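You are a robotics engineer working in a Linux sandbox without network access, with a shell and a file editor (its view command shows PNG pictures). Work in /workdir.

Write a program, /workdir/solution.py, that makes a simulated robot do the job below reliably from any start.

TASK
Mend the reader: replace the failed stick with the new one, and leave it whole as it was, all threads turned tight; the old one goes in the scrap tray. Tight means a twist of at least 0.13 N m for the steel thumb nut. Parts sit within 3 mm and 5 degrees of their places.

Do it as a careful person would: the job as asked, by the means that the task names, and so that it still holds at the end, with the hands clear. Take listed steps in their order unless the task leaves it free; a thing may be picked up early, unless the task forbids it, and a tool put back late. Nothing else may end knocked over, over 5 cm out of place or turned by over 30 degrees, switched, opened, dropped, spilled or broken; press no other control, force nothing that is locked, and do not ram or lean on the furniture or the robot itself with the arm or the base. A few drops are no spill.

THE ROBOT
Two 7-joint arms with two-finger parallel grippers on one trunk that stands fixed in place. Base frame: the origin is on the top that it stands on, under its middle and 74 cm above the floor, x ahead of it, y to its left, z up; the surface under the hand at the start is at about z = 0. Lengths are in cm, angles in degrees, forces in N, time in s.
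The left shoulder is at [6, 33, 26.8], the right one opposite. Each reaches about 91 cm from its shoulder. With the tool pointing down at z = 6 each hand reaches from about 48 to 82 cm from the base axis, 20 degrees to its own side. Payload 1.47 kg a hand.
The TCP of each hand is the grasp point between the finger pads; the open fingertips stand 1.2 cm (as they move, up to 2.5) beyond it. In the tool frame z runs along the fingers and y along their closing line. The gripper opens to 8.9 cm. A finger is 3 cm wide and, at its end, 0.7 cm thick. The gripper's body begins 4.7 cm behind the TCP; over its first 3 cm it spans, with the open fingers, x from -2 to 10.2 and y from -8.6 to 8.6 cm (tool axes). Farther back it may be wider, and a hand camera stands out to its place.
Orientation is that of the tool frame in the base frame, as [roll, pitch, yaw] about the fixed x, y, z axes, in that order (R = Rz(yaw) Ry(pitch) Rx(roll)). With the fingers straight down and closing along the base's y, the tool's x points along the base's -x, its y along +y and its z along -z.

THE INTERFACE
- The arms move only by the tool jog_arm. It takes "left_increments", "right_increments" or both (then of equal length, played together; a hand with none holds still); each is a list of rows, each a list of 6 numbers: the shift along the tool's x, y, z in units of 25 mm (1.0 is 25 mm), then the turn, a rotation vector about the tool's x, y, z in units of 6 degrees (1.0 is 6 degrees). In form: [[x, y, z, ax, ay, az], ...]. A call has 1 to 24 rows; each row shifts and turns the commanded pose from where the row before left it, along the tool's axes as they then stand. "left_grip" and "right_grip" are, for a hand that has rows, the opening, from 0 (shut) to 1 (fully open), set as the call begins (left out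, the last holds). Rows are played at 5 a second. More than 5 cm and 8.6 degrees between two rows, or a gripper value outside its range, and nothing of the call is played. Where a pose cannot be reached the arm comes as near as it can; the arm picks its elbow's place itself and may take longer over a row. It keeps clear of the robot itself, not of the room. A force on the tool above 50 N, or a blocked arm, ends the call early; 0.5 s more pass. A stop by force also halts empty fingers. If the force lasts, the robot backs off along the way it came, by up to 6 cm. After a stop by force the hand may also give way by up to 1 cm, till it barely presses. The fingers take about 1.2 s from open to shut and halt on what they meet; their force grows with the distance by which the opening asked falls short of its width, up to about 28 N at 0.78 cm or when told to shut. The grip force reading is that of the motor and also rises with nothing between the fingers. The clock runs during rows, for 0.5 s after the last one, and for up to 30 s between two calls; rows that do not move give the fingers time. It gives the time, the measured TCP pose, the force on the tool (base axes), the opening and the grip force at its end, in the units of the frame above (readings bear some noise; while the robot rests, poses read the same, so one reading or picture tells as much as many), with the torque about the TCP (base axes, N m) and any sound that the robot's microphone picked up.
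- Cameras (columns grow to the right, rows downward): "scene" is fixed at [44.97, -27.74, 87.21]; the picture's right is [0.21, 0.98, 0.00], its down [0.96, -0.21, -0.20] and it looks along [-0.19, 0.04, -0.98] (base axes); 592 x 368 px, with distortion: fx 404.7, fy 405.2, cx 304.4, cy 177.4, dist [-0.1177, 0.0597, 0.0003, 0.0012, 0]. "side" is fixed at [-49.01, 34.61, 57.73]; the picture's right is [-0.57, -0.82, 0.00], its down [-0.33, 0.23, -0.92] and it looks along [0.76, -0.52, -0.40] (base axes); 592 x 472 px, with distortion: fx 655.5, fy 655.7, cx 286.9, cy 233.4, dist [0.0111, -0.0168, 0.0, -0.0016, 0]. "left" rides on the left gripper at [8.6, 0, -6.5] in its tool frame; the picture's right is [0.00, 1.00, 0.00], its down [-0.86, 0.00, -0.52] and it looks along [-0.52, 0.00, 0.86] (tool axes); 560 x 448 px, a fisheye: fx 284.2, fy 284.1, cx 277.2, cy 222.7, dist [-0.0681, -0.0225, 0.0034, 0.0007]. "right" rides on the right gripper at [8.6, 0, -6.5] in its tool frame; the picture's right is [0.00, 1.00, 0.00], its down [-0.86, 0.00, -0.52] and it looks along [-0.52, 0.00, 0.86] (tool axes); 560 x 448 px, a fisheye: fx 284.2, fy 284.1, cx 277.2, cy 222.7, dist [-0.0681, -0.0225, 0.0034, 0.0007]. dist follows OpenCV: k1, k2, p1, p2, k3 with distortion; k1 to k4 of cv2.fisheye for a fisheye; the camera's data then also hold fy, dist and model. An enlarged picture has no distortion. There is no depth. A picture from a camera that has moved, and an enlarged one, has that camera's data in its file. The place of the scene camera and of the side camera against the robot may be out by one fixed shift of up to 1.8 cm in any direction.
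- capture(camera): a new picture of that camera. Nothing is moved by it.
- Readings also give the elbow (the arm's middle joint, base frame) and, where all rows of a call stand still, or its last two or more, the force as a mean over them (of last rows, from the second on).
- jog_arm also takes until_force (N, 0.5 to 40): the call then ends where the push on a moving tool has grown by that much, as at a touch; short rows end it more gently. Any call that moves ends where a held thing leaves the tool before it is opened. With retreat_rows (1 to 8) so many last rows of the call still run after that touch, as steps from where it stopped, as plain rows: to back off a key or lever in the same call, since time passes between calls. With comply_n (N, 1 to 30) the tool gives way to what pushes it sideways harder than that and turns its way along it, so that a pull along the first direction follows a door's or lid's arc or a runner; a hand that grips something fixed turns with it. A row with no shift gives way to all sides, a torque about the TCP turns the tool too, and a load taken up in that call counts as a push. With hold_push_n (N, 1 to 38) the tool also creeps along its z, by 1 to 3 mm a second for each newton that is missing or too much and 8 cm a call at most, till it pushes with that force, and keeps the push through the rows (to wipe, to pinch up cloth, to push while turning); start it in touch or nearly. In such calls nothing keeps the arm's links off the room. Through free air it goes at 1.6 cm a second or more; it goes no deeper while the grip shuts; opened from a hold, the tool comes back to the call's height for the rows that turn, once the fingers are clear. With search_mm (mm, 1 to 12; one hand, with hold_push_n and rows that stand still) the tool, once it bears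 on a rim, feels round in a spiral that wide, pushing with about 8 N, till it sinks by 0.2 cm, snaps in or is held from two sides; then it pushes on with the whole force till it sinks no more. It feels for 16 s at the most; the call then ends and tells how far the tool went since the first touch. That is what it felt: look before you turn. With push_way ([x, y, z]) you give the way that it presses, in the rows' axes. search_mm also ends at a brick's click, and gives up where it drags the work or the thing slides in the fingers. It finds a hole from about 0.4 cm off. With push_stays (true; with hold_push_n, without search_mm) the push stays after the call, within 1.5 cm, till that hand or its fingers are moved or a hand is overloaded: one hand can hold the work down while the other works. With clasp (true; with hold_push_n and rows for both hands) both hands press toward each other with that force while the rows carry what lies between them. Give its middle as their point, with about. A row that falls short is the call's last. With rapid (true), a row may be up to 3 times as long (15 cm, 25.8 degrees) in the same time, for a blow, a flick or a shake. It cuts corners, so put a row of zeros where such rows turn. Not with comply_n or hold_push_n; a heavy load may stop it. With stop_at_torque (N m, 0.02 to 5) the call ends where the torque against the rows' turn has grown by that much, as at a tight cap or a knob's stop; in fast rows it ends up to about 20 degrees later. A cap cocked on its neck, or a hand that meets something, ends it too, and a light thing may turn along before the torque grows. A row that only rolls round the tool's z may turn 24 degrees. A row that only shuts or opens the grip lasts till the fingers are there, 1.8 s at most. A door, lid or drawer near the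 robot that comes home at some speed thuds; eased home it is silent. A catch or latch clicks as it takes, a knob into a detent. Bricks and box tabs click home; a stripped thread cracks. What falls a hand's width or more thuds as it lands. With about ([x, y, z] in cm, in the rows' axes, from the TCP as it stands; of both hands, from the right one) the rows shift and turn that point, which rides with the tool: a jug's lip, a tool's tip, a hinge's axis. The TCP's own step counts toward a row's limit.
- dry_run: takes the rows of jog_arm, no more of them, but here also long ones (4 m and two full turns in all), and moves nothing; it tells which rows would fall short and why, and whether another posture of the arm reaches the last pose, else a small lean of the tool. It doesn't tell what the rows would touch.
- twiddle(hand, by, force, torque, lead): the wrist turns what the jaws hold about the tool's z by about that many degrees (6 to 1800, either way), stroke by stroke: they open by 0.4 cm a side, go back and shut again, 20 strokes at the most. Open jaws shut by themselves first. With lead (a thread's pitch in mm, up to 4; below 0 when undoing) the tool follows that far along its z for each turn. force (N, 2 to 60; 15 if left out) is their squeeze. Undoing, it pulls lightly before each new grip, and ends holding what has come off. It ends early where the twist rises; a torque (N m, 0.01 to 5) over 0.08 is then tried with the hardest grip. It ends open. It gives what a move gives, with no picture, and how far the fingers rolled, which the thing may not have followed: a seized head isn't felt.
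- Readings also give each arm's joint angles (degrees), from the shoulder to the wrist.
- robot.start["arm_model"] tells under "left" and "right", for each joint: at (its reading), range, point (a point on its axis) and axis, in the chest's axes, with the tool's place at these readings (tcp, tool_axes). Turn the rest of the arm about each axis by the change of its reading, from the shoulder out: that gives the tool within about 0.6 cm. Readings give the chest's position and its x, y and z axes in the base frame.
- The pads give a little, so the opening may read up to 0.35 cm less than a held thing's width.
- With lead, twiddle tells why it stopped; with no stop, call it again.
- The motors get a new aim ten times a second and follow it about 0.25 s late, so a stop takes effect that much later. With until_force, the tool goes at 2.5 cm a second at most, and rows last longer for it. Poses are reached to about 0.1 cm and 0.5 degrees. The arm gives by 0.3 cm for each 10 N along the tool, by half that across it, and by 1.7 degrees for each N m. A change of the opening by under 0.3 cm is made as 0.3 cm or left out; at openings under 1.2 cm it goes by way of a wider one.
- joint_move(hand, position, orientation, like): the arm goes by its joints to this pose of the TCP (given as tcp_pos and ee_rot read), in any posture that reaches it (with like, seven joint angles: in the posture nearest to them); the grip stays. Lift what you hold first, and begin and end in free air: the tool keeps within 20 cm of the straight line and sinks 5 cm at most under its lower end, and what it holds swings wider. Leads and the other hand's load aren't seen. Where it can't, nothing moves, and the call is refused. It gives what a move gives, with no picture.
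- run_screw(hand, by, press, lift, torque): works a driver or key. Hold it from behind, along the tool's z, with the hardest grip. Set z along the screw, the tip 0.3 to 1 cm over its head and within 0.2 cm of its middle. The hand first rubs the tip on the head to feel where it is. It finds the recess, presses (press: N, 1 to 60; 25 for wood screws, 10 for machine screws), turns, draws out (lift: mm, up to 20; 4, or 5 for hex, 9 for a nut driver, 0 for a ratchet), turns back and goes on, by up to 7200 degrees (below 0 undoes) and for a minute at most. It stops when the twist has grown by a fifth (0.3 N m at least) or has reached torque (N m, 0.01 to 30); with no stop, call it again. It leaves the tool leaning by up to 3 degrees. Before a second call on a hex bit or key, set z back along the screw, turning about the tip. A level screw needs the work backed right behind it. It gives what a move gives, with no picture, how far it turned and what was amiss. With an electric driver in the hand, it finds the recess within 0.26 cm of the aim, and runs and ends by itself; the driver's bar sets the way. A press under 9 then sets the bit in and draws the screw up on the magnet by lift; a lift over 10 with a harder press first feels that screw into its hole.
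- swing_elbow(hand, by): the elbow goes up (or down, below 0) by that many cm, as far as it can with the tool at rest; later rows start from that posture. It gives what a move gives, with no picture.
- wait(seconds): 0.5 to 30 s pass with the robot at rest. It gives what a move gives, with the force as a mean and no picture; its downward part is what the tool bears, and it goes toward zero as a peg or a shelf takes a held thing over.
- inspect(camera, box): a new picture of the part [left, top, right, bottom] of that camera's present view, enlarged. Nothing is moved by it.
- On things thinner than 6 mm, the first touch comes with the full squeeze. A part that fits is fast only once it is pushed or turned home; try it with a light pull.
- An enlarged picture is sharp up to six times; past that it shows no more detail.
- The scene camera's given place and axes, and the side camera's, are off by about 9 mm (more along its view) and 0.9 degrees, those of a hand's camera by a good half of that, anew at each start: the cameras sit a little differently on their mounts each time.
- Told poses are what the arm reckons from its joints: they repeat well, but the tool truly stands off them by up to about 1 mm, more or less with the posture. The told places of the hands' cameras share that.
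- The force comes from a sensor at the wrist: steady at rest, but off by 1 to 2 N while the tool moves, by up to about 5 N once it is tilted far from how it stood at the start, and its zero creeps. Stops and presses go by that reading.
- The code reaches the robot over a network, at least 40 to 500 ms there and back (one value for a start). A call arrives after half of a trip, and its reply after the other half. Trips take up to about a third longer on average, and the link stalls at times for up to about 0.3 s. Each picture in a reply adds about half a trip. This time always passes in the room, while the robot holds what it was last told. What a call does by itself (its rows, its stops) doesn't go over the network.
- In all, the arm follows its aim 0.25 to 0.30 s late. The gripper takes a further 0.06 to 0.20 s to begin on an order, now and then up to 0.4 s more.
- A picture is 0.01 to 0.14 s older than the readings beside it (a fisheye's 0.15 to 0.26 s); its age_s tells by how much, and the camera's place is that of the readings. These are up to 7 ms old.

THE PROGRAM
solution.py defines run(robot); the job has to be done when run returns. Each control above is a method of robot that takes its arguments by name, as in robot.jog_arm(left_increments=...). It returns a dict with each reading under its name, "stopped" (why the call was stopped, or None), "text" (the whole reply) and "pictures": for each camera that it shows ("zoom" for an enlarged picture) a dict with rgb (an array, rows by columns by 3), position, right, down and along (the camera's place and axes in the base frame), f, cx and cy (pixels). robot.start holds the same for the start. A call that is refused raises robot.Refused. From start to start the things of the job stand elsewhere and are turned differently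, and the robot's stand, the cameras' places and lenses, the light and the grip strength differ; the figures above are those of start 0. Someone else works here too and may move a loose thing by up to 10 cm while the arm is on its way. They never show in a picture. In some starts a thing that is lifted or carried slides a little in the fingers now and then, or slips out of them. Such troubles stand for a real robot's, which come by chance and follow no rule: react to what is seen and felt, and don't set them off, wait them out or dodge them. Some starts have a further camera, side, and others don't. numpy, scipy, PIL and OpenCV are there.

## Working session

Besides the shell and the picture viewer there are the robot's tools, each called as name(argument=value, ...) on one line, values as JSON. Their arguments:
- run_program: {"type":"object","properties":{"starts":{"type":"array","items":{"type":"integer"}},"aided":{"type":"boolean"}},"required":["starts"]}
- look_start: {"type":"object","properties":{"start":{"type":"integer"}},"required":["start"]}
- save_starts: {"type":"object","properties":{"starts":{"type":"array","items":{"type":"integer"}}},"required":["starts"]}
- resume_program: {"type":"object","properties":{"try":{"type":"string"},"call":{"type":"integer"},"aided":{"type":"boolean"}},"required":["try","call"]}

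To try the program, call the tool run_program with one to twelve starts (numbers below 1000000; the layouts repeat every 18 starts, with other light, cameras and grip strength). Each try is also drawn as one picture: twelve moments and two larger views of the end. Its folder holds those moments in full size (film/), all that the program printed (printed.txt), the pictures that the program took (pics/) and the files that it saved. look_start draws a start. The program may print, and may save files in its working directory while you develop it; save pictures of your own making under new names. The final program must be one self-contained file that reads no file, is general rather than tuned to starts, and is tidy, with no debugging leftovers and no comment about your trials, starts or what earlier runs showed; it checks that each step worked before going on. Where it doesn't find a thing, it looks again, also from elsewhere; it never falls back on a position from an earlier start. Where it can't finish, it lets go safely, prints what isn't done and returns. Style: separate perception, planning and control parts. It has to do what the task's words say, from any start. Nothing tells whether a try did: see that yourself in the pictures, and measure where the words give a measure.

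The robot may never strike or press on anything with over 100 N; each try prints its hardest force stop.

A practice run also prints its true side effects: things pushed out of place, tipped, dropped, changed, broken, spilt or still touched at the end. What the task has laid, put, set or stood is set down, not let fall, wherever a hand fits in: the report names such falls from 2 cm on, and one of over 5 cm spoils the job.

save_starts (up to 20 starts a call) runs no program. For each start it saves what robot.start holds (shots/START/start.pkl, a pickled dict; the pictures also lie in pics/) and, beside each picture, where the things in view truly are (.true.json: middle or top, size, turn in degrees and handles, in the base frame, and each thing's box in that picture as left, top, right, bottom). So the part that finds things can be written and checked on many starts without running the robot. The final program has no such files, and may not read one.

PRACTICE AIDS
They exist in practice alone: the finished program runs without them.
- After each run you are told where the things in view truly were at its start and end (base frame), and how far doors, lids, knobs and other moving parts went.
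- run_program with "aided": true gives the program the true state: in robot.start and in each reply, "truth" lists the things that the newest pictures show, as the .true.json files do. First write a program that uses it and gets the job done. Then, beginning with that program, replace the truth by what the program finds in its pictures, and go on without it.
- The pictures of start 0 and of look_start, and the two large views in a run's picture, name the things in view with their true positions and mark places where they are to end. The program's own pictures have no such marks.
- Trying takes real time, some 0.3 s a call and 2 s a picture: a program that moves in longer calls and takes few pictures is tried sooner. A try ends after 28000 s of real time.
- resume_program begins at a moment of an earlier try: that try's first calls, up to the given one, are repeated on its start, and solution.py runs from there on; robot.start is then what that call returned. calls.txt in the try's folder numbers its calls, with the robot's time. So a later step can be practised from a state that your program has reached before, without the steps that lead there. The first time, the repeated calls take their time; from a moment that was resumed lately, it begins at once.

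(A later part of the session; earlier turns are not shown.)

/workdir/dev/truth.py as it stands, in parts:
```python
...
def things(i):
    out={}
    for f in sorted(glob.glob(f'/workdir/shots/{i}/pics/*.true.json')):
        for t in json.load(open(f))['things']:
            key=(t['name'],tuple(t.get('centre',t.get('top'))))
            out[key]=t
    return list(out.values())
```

```bash
cd /workdir && cat src/50_job.py; cat dev/offline.py dev/t_plan.py dev/truth.py
```

```text
# ======================================================================================
# The job
# ======================================================================================

class Job(Handler):
    SWING = 23.5        # how far the jaws may roll to each side beside the hood
    TIGHT = 0.2         # N m; the task asks for 0.13 at least

    def __init__(self, robot):
        super().__init__(robot)
        self.seats = dict(SEATS)

    def steps(self):
        first, second = NUTS
        return [("find the reader, the new stick and the tray", self.survey),
                ("undo the first nut", lambda: self.unscrew(first)),
                ("put the first nut aside", lambda: self.park(first)),
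                ("undo the second nut", lambda: self.unscrew(second)),
                ("put the second nut aside", lambda: self.park(second)),
                ("take the hood off", lambda: self.park("hood")),
                ("take the heat sink off", lambda: self.park("heat sink")),
                ("look into the reader", self.look_inside),
                ("pull the plug", self.pull_plug),
                ("draw the old stick from its socket", self.unseat_stick),
                ("put the old stick in the tray", self.scrap_stick),
                ("lay the new stick in", self.lay_stick),
                ("push the new stick home", self.seat_stick),
                ("push the plug in", self.fit_plug),
                ("put the heat sink on", lambda: self.fit_cover("heat sink")),
                ("put the hood on", lambda: self.fit_cover("hood")),
                ("put the first nut on", lambda: self.fit_nut(first)),
                ("tighten the first nut", lambda: self.tighten(first)),
                ("put the second nut on", lambda: self.fit_nut(second)),
                ("tighten the second nut", lambda: self.tighten(second)),
                ("check the work", self.check)]

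    def seat(self, name):
        return self.world.pose("reader") @ self.seats[name]

    # ---- finding things

    def survey(self):
        world = self.world
        for name in ("reader", "tray", "new stick"):
            world.put(name, shift(z=-500))
        for name in SEATS.keys() - {"new stick"}:
            world.put(name, SEATS[name], "reader")
        self.discover("reader")
        self.map_table()
        for hand in HANDS[::-1]:
            self.calibrate(self.use(hand))
        self.rest(self.arms[HANDS[0]])
        self.align_overhead()
        self.discover("tray")
        self.discover("new stick")
        self.floor.clear()
        self.map_table()

    def look_over(self, name):
        """Looks at a thing from straight above; gives the arm that did."""
        for _ in range(4):
            pose = self.world.pose(name)
            tools = [flat(*place_of(pose)[:2], 12, yaw_of(pose)) @ pointing_down(roll) for roll in range(0, 360, 45)]
            hand, index = self.planner.choose_visit(tools)
            arm = self.use(hand)
            self.travel(arm, tools[index])
            if self.locate(arm, name):
                return arm
        raise Failure(f"the {name} does not stay where it is seen")

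    def look_inside(self):
        """Only the open reader shows at which end its socket is."""
        before = self.world.pose("reader")
        self.look_over("reader")
        if apart(before, self.world.pose("reader"))[1] > 90:
            for name in ("heat sink", "hood", *NUTS):
                self.seats[name] = turn(z=180) @ self.seats[name]

    # ---- nuts

    def grab_nut(self, nut, way):
        """Puts open jaws round a nut, rolled back for a stroke; gives the arm and that pose."""
        for _ in range(3):
            arm, grasp = self.reach_for(nut, swing=self.SWING)
            start = self.seat(nut) @ grasp @ turn(z=-way * self.SWING)
            if self.come_down(arm, start):
                return arm, start
            arm.rise(self.HOVER)
        raise Failure(f"the fingers can't get round the {nut}")

    def stroke(self, arm, way, rows=2, squeeze=0.4, **options):
        """Shuts the jaws and rolls them through one stroke; way 1 tightens and -1 undoes."""
        roll = [0, 0, 0, 0, 0, way * 2 * self.SWING / rows]
        stopped = arm.jog([STILL] + [roll] * rows, NUT_GRASP.width - squeeze, **options)
        if abs(arm.opening - NUT_GRASP.width) > 0.3:
            raise Failure("the nut is not between the fingers")
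        return stopped

    def swing_back(self, arm, start):
        roll = np.clip(between(arm.pose, start)[5] / 2, -24, 24)
        arm.jog([STILL] + [[0, 0, 0, 0, 0, roll]] * 2, NUT_GRASP.width + 0.6)

    def unscrew(self, nut):
        arm, start = self.grab_nut(nut, -1)
        for count in range(1, 80):
            self.stroke(arm, -1)
            if count >= 42 and count % 3 == 0 and self.comes_free(arm):
                arm.grip(NUT_GRASP.opening)
                arm.rise(self.HOVER)
                self.world.put(nut, raised(self.seats[nut], THREAD_LENGTH), "reader")
                return
            self.swing_back(arm, start)
        raise Failure(f"the {nut} does not come off its thread")

    @staticmethod
    def comes_free(arm):
        """Pulls lightly at what the jaws hold, and lets it down again."""
        rest, lift = arm.force, arm.step_along(UP, 0.13)
        arm.jog([lift, lift, STILL, STILL])
        pull = rest[2] - arm.force[2]
        arm.jog([-lift, -lift])
        return pull < 1.6

    def fit_nut(self, nut):
        def places():
            return np.array([raised(self.seat(nut), THREAD_LENGTH)]), 0.0

        def put(arm):
            for _ in range(3):
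                self.carry_to(arm, places, "reader", self.SWING)
                pose = places()[0][0]
                if self.thread_on(arm, pose, STUD_TOP - pose[2, 3]) and self.bring_down(arm, pose):
                    self.release(arm, "reader", raised(self.seats[nut], THREAD_LENGTH))
                    return arm.rise(self.HOVER)
            raise Failure(f"the {nut} does not go onto its stud")

        self.transfer(nut, places, put, self.SWING)

    def tighten(self, nut):
        arm, start = self.grab_nut(nut, 1)
        rest = arm.torque
        for count in range(70):
            if count < 28:
                stopped = self.stroke(arm, 1, stop_at_torque=self.TIGHT)
            else:
                stopped = self.stroke(arm, 1, rows=12, squeeze=0.9, stop_at_torque=self.TIGHT)
            print("TIGHTEN", count, stopped, arm.torque - rest, between(start, arm.pose).round(2))
            if stopped:
                arm.call("wait", seconds=0.6)
                print("AT REST", arm.torque - rest, between(start, arm.pose).round(2))
                break
            self.swing_back(arm, start)
        arm.grip(NUT_GRASP.opening)
        arm.rise(self.HOVER)
        self.world.put(nut, self.seats[nut], "reader")

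    # ---- covers

    def fit_cover(self, name):
        def places():
            return np.array([self.seat(name)]), 0.0

        def put(arm):
            for _ in range(3):
                self.carry_to(arm, places, "reader")
                pose = self.seat(name)
                if self.thread_on(arm, pose, STUD_TOP - pose[2, 3]) and self.bring_down(arm, pose):
                    self.release(arm, "reader", self.seats[name])
                    return arm.rise(self.HOVER)
            raise Failure(f"the {name} does not go onto the studs")

        self.transfer(name, places, put)

    # ---- work with two hands

    def take_places(self, holds, works):
        """Brings one hand near a hold on the reader and the other near its work on it.

        Gives the holding arm, its tool pose, the working arm and its pose in the reader's frame.
        """
        world = self.world
        for _ in range(4):
            hand, *chosen = self.planner.choose_pair(*[[(world.pose("reader") @ pose, *rest) for pose, *rest in options]
                                                       for options in (holds, works)])
            holder, worker = self.use(hand), self.arms[other_hand(hand)]
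            hold, work = holds[chosen[0]], works[chosen[1]]
            if self.stand_by(holder, *hold[:2]):
                tool = world.pose("reader") @ hold[0]
                if self.stand_by(worker, *work[:2]):
                    return holder, tool, worker, work[0]
            self.stand_back(holder, worker)
        raise Failure("the reader does not stay where it is seen")

    def stand_by(self, arm, pose, opening):
        tool = self.world.pose("reader") @ pose
        arm.grip(opening)
        self.travel(arm, tool @ shift(z=-5.5), tool)
        return self.locate(arm, "reader")

    def stand_back(self, holder, worker):
        """Draws the free hands back along their fingers, and sends the holding one away."""
        for arm in (worker, holder):
            if not arm.at_rest and not arm.load:
                arm.move(arm.pose @ shift(z=-8), pace=1.5)
        self.rest(holder)

    def join_in(self, worker, work, grasp):
        """Grips with the second hand once the first has its hold; tells whether that went well."""
        if not self.locate(worker, "reader", self.world.pose("reader") @ work):
            return False
        tool = self.world.pose("reader") @ work
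        return self.come_down(worker, tool, -tool[:3, 2]) and self.close_on(worker, grasp)

    def press_down(self, arm, tool, force):
        """Leans shut fingers on the reader; the push stays until the hand is moved."""
        above = raised(tool, 0.7)
        if arm.feel(above, 6, 0.5):
            return False
        arm.settle(above, 0.08)
        arm.feel(raised(tool, -0.4), 4, 0.15)
        if not arm.is_at(tool, 0.4):
            return False
        return not arm.jog([STILL] * 8, hold_push_n=force, push_way=(-UP @ arm.pose[:3, :3]).tolist(), push_stays=True)

    def pull_plug(self):
        grasp = GRASPS["plug"]
        works = [(SEATS["plug"] @ turn(z=yaw) @ pose, grasp.opening, cost + abs(yaw) / 40)
                 for yaw in (0, -25, 25) for pose, cost in grasps_of("plug")]
        for force in (25, 32, 36):
            holder, hold, worker, work = self.take_places(stick_presses(), works)
            if self.press_down(holder, hold, force) and self.join_in(worker, work, grasp):
                rest, tool = worker.force, worker.pose
                if worker.urge(UP, 0.6 * force + 5, 1.2):
                    worker.feel(raised(tool, 1.6), 8, 0.2)
                if rest[2] - worker.force[2] < 3.5 and abs(worker.opening - grasp.width) < 0.25:
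                    self.attach(worker, "plug", tool)
                else:
                    worker.ease(rest)
            if not worker.load:
                worker.grip(grasp.opening)
            self.stand_back(holder, worker)
            if worker.load:
                return self.park_plug(worker)
        raise Failure("the plug does not come out")

    def park_plug(self, arm):
        """The plug can't stand on its pin, so it is stood in the bore of a nut."""
        def places():
            return np.array([self.world.pose(nut) @ flat(0, 0, NUT_HEIGHT, yaw) for nut, yaw in choices]), 0.0

        def put(arm):
            for _ in range(3):
                index = self.carry_to(arm, places, [nut for nut, _ in choices])
                pose = places()[0][index]
                if self.thread_on(arm, pose, PIN_LENGTH) and self.bring_down(arm, pose):
                    self.release(arm, choices[index][0], shift(z=NUT_HEIGHT))
                    return arm.rise(self.HOVER)
            raise Failure("the plug can't be put down")

        choices = list(itertools.product(NUTS, range(0, 360, 45)))
        self.transfer("plug", places, put, arm=arm)

    def fit_plug(self):
        def places():
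            return np.array([self.seat("plug") @ turn(z=yaw) for yaw in (0, -20, 20)]), np.array([0, 0.5, 0.5])

        def put(arm):
            for _ in range(3):
                pose = places()[0][self.carry_to(arm, places, "reader")]
                pose = self.seat("plug") @ turn(z=yaw_of(pose) - yaw_of(self.seat("plug")))
                if self.thread_on(arm, pose, 0.7):
                    rest = arm.force
                    clicked = arm.urge(-UP, 30, self.height_over(arm, pose) + 0.3)
                    print("PLUG", clicked, arm.heard, arm.force - rest, self.height_over(arm, pose))
                    arm.ease(rest)
                    self.release(arm, "reader", self.seats["plug"])
                    return arm.rise(self.HOVER)
            raise Failure("the plug does not go into its hole")

        self.transfer("plug", places, put)

    def slide_stick(self, name, way, travel):
        """Pushes (way 1) or pulls (-1) the stick in the bay while the other hand holds the reader."""
        works = [(self.world.offset(name) @ shift(-0.1) @ pose, STICK_GRASP.opening, cost)
                 for pose, cost in grasps_of(name)]
        holder, hold, worker, work = self.take_places(post_holds(), works)
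        if (self.come_down(holder, hold, -hold[:3, 2]) and self.close_on(holder, POST_GRASP)
                and self.join_in(worker, work, STICK_GRASP)):
            rest, along = worker.force, way * self.world.pose("reader")[:3, 0]
            if way > 0:
                worker.jog([worker.step_along(UP, -0.08)])
            clicked = worker.urge(along, 32, travel)
            print("SLIDE", clicked, worker.heard, worker.force - rest)
            worker.ease(rest)
        worker.grip(STICK_GRASP.opening)
        holder.grip(POST_GRASP.opening)
        self.stand_back(holder, worker)
        self.measure_stick(worker, name)

    def measure_stick(self, arm, name):
        """How far the stick lies behind its seat."""
        seat = self.seats[name]
        self.world.put(name, seat @ shift(-STICK_TRAVEL / 2), "reader")
        self.locate(arm, "reader")
        if not self.refit(arm, name, (0.7, 0, 0.2, 0, 2, 0)):
            raise Failure(f"the {name} is not in the bay")
        self.locate(arm, "reader")
        print("STICK", between(seat, self.world.offset(name)).round(2))

    def stick_gap(self, name):
        return self.seats[name][0, 3] - self.world.offset(name)[0, 3]

    def unseat_stick(self):
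        self.measure_stick(self.look_over("reader"), "old stick")
        for _ in range(3):
            if self.stick_gap("old stick") > STICK_TRAVEL - 0.1:
                return
            self.slide_stick("old stick", -1, STICK_TRAVEL - self.stick_gap("old stick"))
        if self.stick_gap("old stick") < STICK_TRAVEL - 0.15:
            raise Failure("the old stick does not leave its socket")

    def seat_stick(self):
        for _ in range(3):
            self.slide_stick("new stick", 1, self.stick_gap("new stick") + 0.6)
            if self.stick_gap("new stick") < 0.12:
                self.world.put("new stick", self.seats["new stick"], "reader")
                return
        raise Failure("the new stick does not go home")

    # ---- sticks

    def scrap_stick(self):
        def places():
            return np.array([self.world.pose("tray") @ flat(x, 0, TRAY_FLOOR, yaw) @ shift(0.28) for x, yaw in choices]), \
                np.array([abs(x) / 2 for x, _ in choices])

        def put(arm):
            for _ in range(3):
                pose = places()[0][self.carry_to(arm, places, "tray")] if False else None
                index = self.carry_to(arm, places, "tray")
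                if self.set_down(arm, places()[0][index]):
                    self.release(arm, "tray")
                    return arm.rise(self.HOVER)
                arm.rise(self.HOVER)
            raise Failure("the old stick does not come down in the tray")

        choices = list(itertools.product((0, -1.2, 1.2), (0, 180)))
        self.transfer("old stick", places, put)

    def lay_stick(self):
        def places():
            return np.array([self.seat("new stick") @ shift(-STICK_TRAVEL - 0.04)]), 0.0

        def put(arm):
            for _ in range(3):
                self.carry_to(arm, places, "reader")
                pose = places()[0][0]
                if self.thread_on(arm, pose, 0.5) and self.bring_down(arm, pose):
                    self.release(arm, "reader")
                    return arm.rise(self.HOVER)
            raise Failure("the new stick does not go into the bay")

        self.transfer("new stick", places, put)

    # ---- the end

    def check(self):
        arm = self.look_over("reader")
        for arm in self.arms.values():
            self.rest(arm)

    def let_go(self):
        """Sets down what is still held and takes the hands away."""
        for arm in self.arms.values():
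            try:
                if arm.load:
                    name = arm.load
                    poses, costs = self.parking.places(name)
                    self.set_down(arm, poses[self.carry_to(arm, lambda: (poses, costs))])
                    self.release(arm)
                if not arm.at_rest:
                    arm.grip(arm.opening + 1.2)
                    arm.glide([arm.pose @ shift(z=-8)], 1.0)
            except Failure as trouble:
                print(f"The {arm.name} hand could not be cleared: {trouble}.")


def run(robot):
    job = Job(robot)
    steps = job.steps()
    for index, (label, step) in enumerate(steps):
        try:
            step()
        except Failure as trouble:
            print(f"Could not {label}: {trouble}.")
            job.let_go()
            print("Not done: " + "; ".join(label for label, _ in steps[index:]) + ".")
            return
    print("The reader is mended.")
import sys,pickle,time,glob
for f in sorted(glob.glob('/workdir/src/[0-3]*.py')): exec(compile(open(f).read(),f,'exec'))
sys.path.insert(0,'/workdir/dev'); from truth import things
np.set_printoptions(precision=2,suppress=True,linewidth=170)
def sheet(ims,cols,out='/workdir/dev/m.png'):
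    h=max(i.shape[0] for i in ims); w=max(i.shape[1] for i in ims)
    ims=[np.pad(i,((0,h-i.shape[0]),(0,w-i.shape[1]),(0,0))) for i in ims]
    while len(ims)%cols: ims.append(np.zeros_like(ims[0]))
    cv2.imwrite(out,np.vstack([np.hstack(ims[i:i+cols]) for i in range(0,len(ims),cols)]))
def start(i): return pickle.load(open(f'/workdir/shots/{i}/start.pkl','rb'))
def true_world(i):
    T={t['name']:t for t in things(i)}; w=World()
    c=lambda n:T[n].get('centre',T[n].get('top'))[:2]
    w.put('reader',flat(*c('reader base'),0,T['reader base']['yaw']))
    for n in SEATS:
        if n!='new stick': w.put(n,SEATS[n],'reader')
    w.put('tray',flat(*c('scrap tray'),0,T['scrap tray']['yaw']))
    w.put('new stick',flat(*c('new stick'),0,T['new stick']['yaw']-90)@shift(0.28))
    return w
def draw(view,shape,pose,k=1.6,name=''):
    o=Outline(view,shape,pose,3); im=cv2.resize(view.rgb[:,:,::-1],None,fx=k,fy=k,interpolation=cv2.INTER_CUBIC)
    if len(o.points):
        e,s=o.nearest_edges(np.zeros(len(o.points)),1.5)
        for p,ee,ss in zip(o.pixels,e,s):
            cv2.circle(im,tuple(int(v) for v in ((p+.5)*k-.5)*16),20,(0,255,0) if abs(ee)<1 and ss>.35 else (0,0,255),-1,cv2.LINE_AA,4)
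    cv2.putText(im,name,(3,14),0,.5,(0,255,255),1)
    return im
exec(open('/workdir/dev/offline.py').read())
class Fake:
    def __init__(s,st,h,W):
        s.name=h; s.chain=Chain(st['arm_model'][h],[0,0,26.8]); s.joints=np.array(st[h+'_joint angles']); s.at_rest=True; s.opening=3.; s.W=W
    @property
    def pose(s): return s.chain.forward(s.joints[None])[0][0]
def setup(i):
    s=start(i); W=true_world(i); p=s['pictures']['scene']; pose=camera_pose(p); v=View(p,pose)
    r,f=identify(v,SHAPES['hood'],search(v,SHAPES['hood'],2.6,(32,-20),45)[0])
    pose=shift(*(place_of(W.pose('hood'))-place_of(f.pose)))@pose
    A={h:Fake(s,h,W) for h in HANDS}
    balls=np.vstack([A[h].chain.body(A[h].joints) for h in HANDS]+[MAST])
    v=View(p,pose,[Ball(b[:3],b[3]+1.5) for b in balls]); F=Floor(); F.update(v,W)
    P=Planner(A,W,F)
    for h in HANDS: A[h].joints=P.postures(h,[P.rest_pose(h)],MAST)[0][0]
    return W,F,A,P,v
if __name__=='__main__':
  for i in map(int,sys.argv[1:]):
    W,F,A,P,v=setup(i); t=time.time(); P.refresh(); print('---',i)
    if i==0: print([A[h].joints for h in HANDS])
    out=[]
    for n in NUTS+('hood','plug','old stick','new stick','tray'):
        G=[g for g,c in grasps_of('old stick' if n=='tray' else n)]; T=[W.pose(n)@g for g in G]; k=len(G)//2; o=n
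        for h in HANDS:
            J,C=P.postures(h,T,P.obstacles(h),24*(n in NUTS),40); o+=f' {h[0]} {min(C[0],C[k]):.1f}'+(f'({C.min():.1f})' if k>1 else '')+('F' if abs(J[C.argmin(),4])>90 else '')
        out.append(o)
    print(' | '.join(out)); R=W.pose('reader')
    for tag,holds,works in (('plug',stick_presses(),[(SEATS['plug']@g,2.6,c) for g,c in grasps_of('plug',(0,180,-25,25,155,205))]),('stick',post_holds(),[(SEATS['old stick']@shift(x)@g,3.2,c) for g,c in grasps_of('old stick') for x in (-1,1)])):
        H=[(R@p,o,c) for p,o,c in holds]; K=[(R@p,o,c) for p,o,c in works]; t=time.time()
        try:
            h,a,b=P.choose_pair(H,K); ca=P.postures(h,[H[a][0]],MAST,count=60); cb=P.postures(other_hand(h),[K[b][0]],MAST,count=60)
            d=lambda T:f'x {T[0,3]:.1f} az {yaw_of(T):.0f} lean {np.degrees(np.arcsin(-T[0,2])):.0f}'
            print('  ',tag,'holder',h,d(holds[a][0]),f'c {ca[1][0]:.1f}',ca[0][0].round(),'| worker',d(works[b][0]),f'c {cb[1][0]:.1f}',cb[0][0].round(),f'gap {hand_gap(*H[a][:2],*K[b][:2]):.1f} t {time.time()-t:.1f}')
        except Failure as e: print('  ',tag,e,time.time()-t)
import json,glob,sys
import numpy as np
def things(i):
    out={}
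    for f in sorted(glob.glob(f'/workdir/shots/{i}/pics/*.true.json')):
        for t in json.load(open(f))['things']:
            key=(t['name'],tuple(t.get('centre',t.get('top'))))
            out[key]=t
    return list(out.values())
```

View /workdir/start0/pics/000_scene.png

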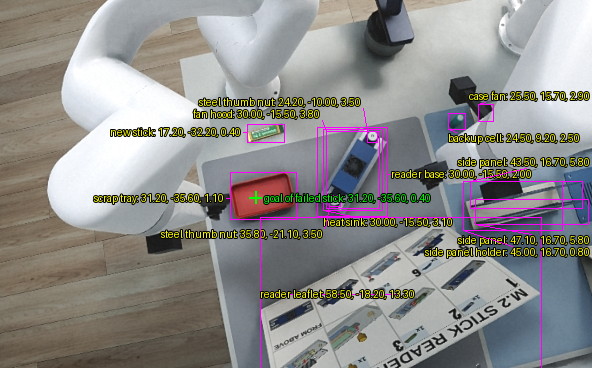

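```bash
cd /workdir && cat dev/lib.py | head -120; cat solution.py; ls runs runs/024*; tail -5 runs/024*/calls.txt; python3 -c "
import sys; sys.path.insert(0,'dev')
from truth import things
for t in things(1): print(t)"
```

```text
import numpy as np, cv2, pickle, json
from scipy.spatial.transform import Rotation as Rot
np.set_printoptions(precision=3,suppress=True,linewidth=160)
def rz(d): return Rot.from_euler('z',d,degrees=True).as_matrix()
def ry(d): return Rot.from_euler('y',d,degrees=True).as_matrix()
def rx(d): return Rot.from_euler('x',d,degrees=True).as_matrix()
def tool(az,tilt=0):
    """camera side (tool x) toward azimuth az; tilt>0 leans the wrist toward the camera side, <0 away from it"""
    return rz(az)@ry(tilt)@np.diag([1.,-1,-1])
class Bot:
    def __init__(s,robot):
        s.r=robot; s.last=dict(robot.start); s.shots=[]; s.truth=robot.start.get('truth')
    def call(s,name,**k):
        r=getattr(s.r,name)(**k)
        for a,b in r.items(): s.last[a]=b
        if r.get('truth'): s.truth=r['truth']
        return r
    def pose(s,h):
        return np.array(s.last[h+'_tcp_pos']),Rot.from_euler('xyz',s.last[h+'_ee_rot'],degrees=True).as_matrix()
    def rows(s,p0,R0,p1,R1,step=3.,astep=7.,turn=None):
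        rv=Rot.from_matrix(R0.T@R1).as_rotvec() if turn is None else turn
        n=int(max(1,np.ceil(np.linalg.norm(p1-p0)/step),np.ceil(np.degrees(np.linalg.norm(rv))/astep)))
        out=[];R=R0;dR=Rot.from_rotvec(rv/n).as_matrix()
        for i in range(n):
            out.append(list(R.T@(p1-p0)/n/2.5)+list(np.degrees(rv)/n/6)); R=R@dR
        return [[float(x) for x in r] for r in out]
    def go(s,h,p=None,R=None,grip=None,step=3.,astep=7.,fine=0,**k):
        p0,R0=s.pose(h); p=p0 if p is None else np.array(p,float); R=R0 if R is None else R
        rows=s.rows(p0,R0,p,R,step,astep)
        for i in range(0,len(rows),24):
            kw={h+'_increments':rows[i:i+24]}
            if grip is not None: kw[h+'_grip']=grip
            r=s.call('jog_arm',**kw,**k)
            if r['stopped']: print('  STOP',h,r['stopped']); return r
        for _ in range(fine):
            r=s.go(h,p,R)
        return r
    def grip(s,h,w,n=1):
        return s.call('jog_arm',**{h+'_increments':[[0]*6]*n,h+'_grip':float(w)/8.9})
    def jm(s,h,p,R,like=None):
        k={} if like is None else {'like':[float(x) for x in like]}
        return s.call('joint_move',hand=h,position=[float(x) for x in p],orientation=[float(x) for x in Rot.from_matrix(R).as_euler('xyz',degrees=True)],**k)
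    def say(s,h,tag=''):
        L=s.last
        print(tag,h[0],'t',L['time_s'],'p',L[h+'_tcp_pos'],'r',L[h+'_ee_rot'],'F',L[h+'_force'],'T',L[h+'_wrist_torque'],'w',L[h+'_grip_width'],'ff',L[h+'_finger_force'],'q',L[h+'_joint angles'])
    def extra(s,r):
        ls=[l for l in r['text'].split('\n') if not l.startswith(('left_','right_','time_s','chest'))]
        if ls: print('   >>',' | '.join(ls))
    def thing(s,name):
        return [t for t in s.truth if t['name']==name and 'centre' in t]
    def show(s,*names):
        for t in s.truth:
            if t['name'] in names and 'centre' in t: print('   T',t['name'],t['centre'],t['yaw'],t['tilt'],t['foot_top_z'])
    def snap(s,cam,tag,box=None):
        r=s.call('capture',camera=cam) if box is None else s.call('inspect',camera=cam,box=[int(x) for x in box])
        pic=r['pictures'][cam if box is None else 'zoom']
        rec=dict(pic=pic,tag=tag,cam=cam,truth=r.get('truth'),state={k:v for k,v in s.last.items() if k.startswith(('left_','right_'))})
        s.shots.append(rec)
        cv2.imwrite(f's_{tag}.png',pic['rgb'][:,:,::-1])
        pickle.dump(s.shots,open('shots.pkl','wb'))
        if box is None: s.last['cam_'+cam]=pic
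        return pic
    def zoom(s,cam,tag,P,rad):
        if cam in('left','right'):
            p,R=s.pose(cam); c=dict(s.hand0); c.update(position=p+R@[8.6,0,-6.5],right=R@[0,1,0],down=R@[-0.856,0,-0.517],along=R@[-0.517,0,0.856])
        else: c=s.cams[cam]
        uv=project(c,np.array([P],float))[0]; d=np.linalg.norm(np.array(P)-c['position']); r=rad/d*c['f']
        H,Wd=c["rgb"].shape[:2]; return s.snap(cam,tag,np.clip([uv[0]-r,uv[1]-r*.8,uv[0]+r,uv[1]+r*.8],0,[Wd,H,Wd,H]))
    def setcams(s,start):
        s.cams=pickle.load(open(f'/workdir/shots/{start}/start.pkl','rb'))['pictures']; s.hand0=s.cams['left']
def project(c,P):
    Q=(P-c['position'])@np.array([c['right'],c['down'],c['along']]).T
    x,y=Q[:,0]/Q[:,2],Q[:,1]/Q[:,2]; m=c.get('model'); d=c.get('dist')
    if m=='fisheye':
        r=np.hypot(Q[:,0],Q[:,1])+1e-12; t=np.arctan2(r,Q[:,2]); td=t*(1+d[0]*t**2+d[1]*t**4+d[2]*t**6+d[3]*t**8); x,y=Q[:,0]/r*td,Q[:,1]/r*td
    elif m=='radial':
        r2=x*x+y*y; k=1+d[0]*r2+d[1]*r2**2+d[4]*r2**3
        x,y=x*k+2*d[2]*x*y+d[3]*(r2+2*x*x),y*k+d[2]*(r2+2*y*y)+2*d[3]*x*y
    return np.c_[c['f']*x+c['cx'],c.get('fy',c['f'])*y+c['cy']]
Z=[[0.]*6]
def tipz(w): return 1.2+np.sqrt(5.5**2-(w/2-.9)**2)-4.2
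class Kin:
    def __init__(s,m,chest):
        s.q0=np.radians(m['at']); s.lim=np.radians(m['range']); s.pt=np.array(m['point'])+chest; s.ax=np.array(m['axis']); s.ax/=np.linalg.norm(s.ax,axis=1)[:,None]
        s.tcp=np.array(m['tcp'])+chest; s.R=np.array(m['tool_axes']).T
    def fk(s,q):
        R=np.eye(3);t=np.zeros(3);P=[];A=[]
        Rs=Rot.from_rotvec(s.ax*(q-s.q0)[:,None]).as_matrix()
        for i in range(7):
            P.append(R@s.pt[i]+t);A.append(R@s.ax[i])
            t=t+R@(s.pt[i]-Rs[i]@s.pt[i]);R=R@Rs[i]
        return R@s.tcp+t,R@s.R,np.array(P),np.array(A)
    def ik(s,q,p,R,n=30):
        q=q.copy()
        for _ in range(n):
            t,Rc,P,A=s.fk(q); e=np.r_[(p-t)/20,Rot.from_matrix(R@Rc.T).as_rotvec()]
            if np.linalg.norm(e)<1e-4: break
            J=np.vstack([np.cross(A,t-P).T/20,A.T]); d=J.T@np.linalg.solve(J@J.T+1e-4*np.eye(6),e)
            q+=d*min(1,.3/np.abs(d).max())
        return q,np.linalg.norm(e)
def mv(b,h,p=None,R=None,grip=None,step=3.,astep=7.,fine=0,**k):
    """checked move; picks the turn's way by joint 7"""
    p0,R0=b.pose(h); p=p0 if p is None else np.array(p,float); R=R0 if R is None else R
    rv=Rot.from_matrix(R0.T@R).as_rotvec(); a=np.linalg.norm(rv)
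    if a>.3:
        K=b.kin[h]; best=[]
        for v in (rv,rv*(1-2*np.pi/a)):
            q=np.radians(b.last[h+'_joint angles'])
            for f in np.linspace(0,1,25)[1:]: q,_=K.ik(q,p0+f*(p-p0),R0@Rot.from_rotvec(v*f).as_matrix())
            best.append(abs(q[6]))
        if best[0]>np.radians(172) and best[1]<best[0]: rv=rv*(1-2*np.pi/a)
    rows=b.rows(p0,R0,p,R,step,astep,turn=rv)
    for i in range(0,len(rows),24):
        kw={h+'_increments':rows[i:i+24]}
        if grip is not None: kw[h+'_grip']=grip/8.9
        r=b.call('jog_arm',**kw,**k)
        if r['stopped']:
            print('  STOP',h,r['stopped'][:90])
            if not k: raise RuntimeError('stopped')
            return r
import sys; sys.path.insert(0,'/workdir/dev')
from lib import *
def run(robot):
    b=mk(robot,1); h='left'
    c=np.array([32.93,-3.2,0]); yaw=-117; W=lambda x,y,z: c+rz(yaw)@[x,y,z]
    R=tool(yaw+180)
    def step(dx,dz,n):
        for i in range(n):
            r=b.call('jog_arm',left_increments=[[-dx/2.5,0,-dz/2.5,0,0,0]]+Z*2); print(np.round(rz(-yaw)@r['left_force'],1),np.round(rz(-yaw)@(r['left_tcp_pos']-c),2),np.round(rz(-yaw)@r['right_force'],1),r.get('heard'),r['stopped'])
            if r.get('heard'): return
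    print('fwd'); step(.08,0,18); b.zoom(h,'S1',W(-3,0,2),2.5); b.show('reader base','failed stick')
    step(.08,0,2); b.zoom(h,'S2',W(-3,0,2),2.5)
    print('back'); step(-.08,0,20); b.zoom(h,'S3',W(-3,0,2),2.5); b.show('reader base','failed stick')
    step(-.08,0,3); b.zoom(h,'S4',W(-3,0,2),2.5)
runs:
002_start0
003_start1
004_start1
005_start1
006_start1
007_start1
008_start1
009_start1
010_start1
011_start1
012_start1
013_start1
014_start1
015_start1
016_start1
017_start1
018_start1
019_start1
020_start1
021_start1
022_start1
023_start1
024_start1

runs/024_start1:
calls.txt
film
film.png
pics
printed.txt
s_S1.png
s_S2.png
s_S3.png
s_S4.png
shots.pkl
solution.py
513 831.2 s inspect
514 832.9 s jog_arm
515 834.4 s jog_arm
516 835.9 s jog_arm
517 836.3 s inspect
{'name': 'reader base', 'centre': [32.9, -3.1, 2.0], 'size': [18.8, 6.6, 3.9], 'yaw': -117.0, 'tilt': 0, 'foot_top_z': [0.0, 3.9], 'box': [167, 344, 328, 443]}
{'name': 'heat sink', 'centre': [32.9, -3.1, 3.1], 'size': [18.0, 4.4, 1.7], 'yaw': -117.0, 'tilt': 0, 'foot_top_z': [2.2, 3.9], 'box': [177, 356, 318, 418]}
{'name': 'fan hood', 'centre': [32.9, -3.1, 3.8], 'size': [18.0, 4.8, 2.4], 'yaw': -117.0, 'tilt': 0, 'foot_top_z': [2.6, 5.0], 'box': [181, 337, 313, 412]}
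{'name': 'new stick', 'centre': [20.9, -22.6, 0.4], 'size': [2.2, 0.8, 8.2], 'yaw': -9.0, 'tilt': 90, 'foot_top_z': [0.0, 0.8], 'box': [363, 327, 393, 354]}
{'name': 'steel thumb nut', 'centre': [36.5, 4.0, 3.5], 'size': [2.2, 2.2, 1.1], 'yaw': -117.0, 'tilt': 0, 'foot_top_z': [2.9, 4.0], 'box': [186, 387, 209, 406]}
{'name': 'steel thumb nut', 'centre': [29.2, -10.2, 3.5], 'size': [2.2, 2.2, 1.1], 'yaw': -117.0, 'tilt': 0, 'foot_top_z': [2.9, 4.0], 'box': [290, 341, 309, 356]}
{'name': 'scrap tray', 'top': [30.0, -23.3, 0.4], 'size': [12.2, 6.7], 'yaw': -90.0}
{'name': 'side panel', 'centre': [38.5, 26.7, 5.8], 'size': [19.1, 0.3, 10.9], 'yaw': -90.0, 'tilt': 3, 'foot_top_z': [0.4, 11.3], 'box': [-18, 377, 121, 482]}
{'name': 'side panel', 'centre': [42.1, 26.7, 5.8], 'size': [19.1, 0.3, 10.9], 'yaw': -90.0, 'tilt': 3, 'foot_top_z': [0.4, 11.3], 'box': [-23, 373, 83, 482]}
{'name': 'red thumb nut', 'centre': [28.5, 18.2, 0.6], 'size': [2.2, 2.2, 1.1], 'yaw': -90.0, 'tilt': 0, 'foot_top_z': [0.0, 1.1]}
{'name': 'side panel holder', 'centre': [40.0, 26.7, 0.8], 'size': [20.6, 6.2, 1.6], 'yaw': -90.0, 'tilt': 0, 'foot_top_z': [0.0, 1.6], 'box': [66, 475, 125, 482]}
{'name': 'red thumb nut', 'centre': [28.5, 23.7, 0.6], 'size': [2.2, 2.2, 1.1], 'yaw': -90.0, 'tilt': 0, 'foot_top_z': [0.0, 1.1]}
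{'name': 'backup cell', 'centre': [19.5, 19.2, 2.5], 'size': [1.8, 1.8, 5.0], 'yaw': -90.0, 'tilt': 0, 'foot_top_z': [0.0, 5.0]}
{'name': 'scrap tray', 'centre': [30.0, -23.3, 1.1], 'size': [13.0, 7.5, 2.2], 'yaw': -90.0, 'tilt': 0, 'foot_top_z': [0.0, 2.2], 'box': [278, 305, 346, 354]}
{'name': 'case fan', 'centre': [20.5, 25.7, 2.9], 'size': [1.5, 5.0, 5.0], 'yaw': -90.0, 'tilt': 0, 'foot_top_z': [0.4, 5.4]}
{'name': 'red thumb nut', 'centre': [28.5, 29.2, 0.6], 'size': [2.2, 2.2, 1.1], 'yaw': -90.0, 'tilt': 0, 'foot_top_z': [0.0, 1.1]}
```

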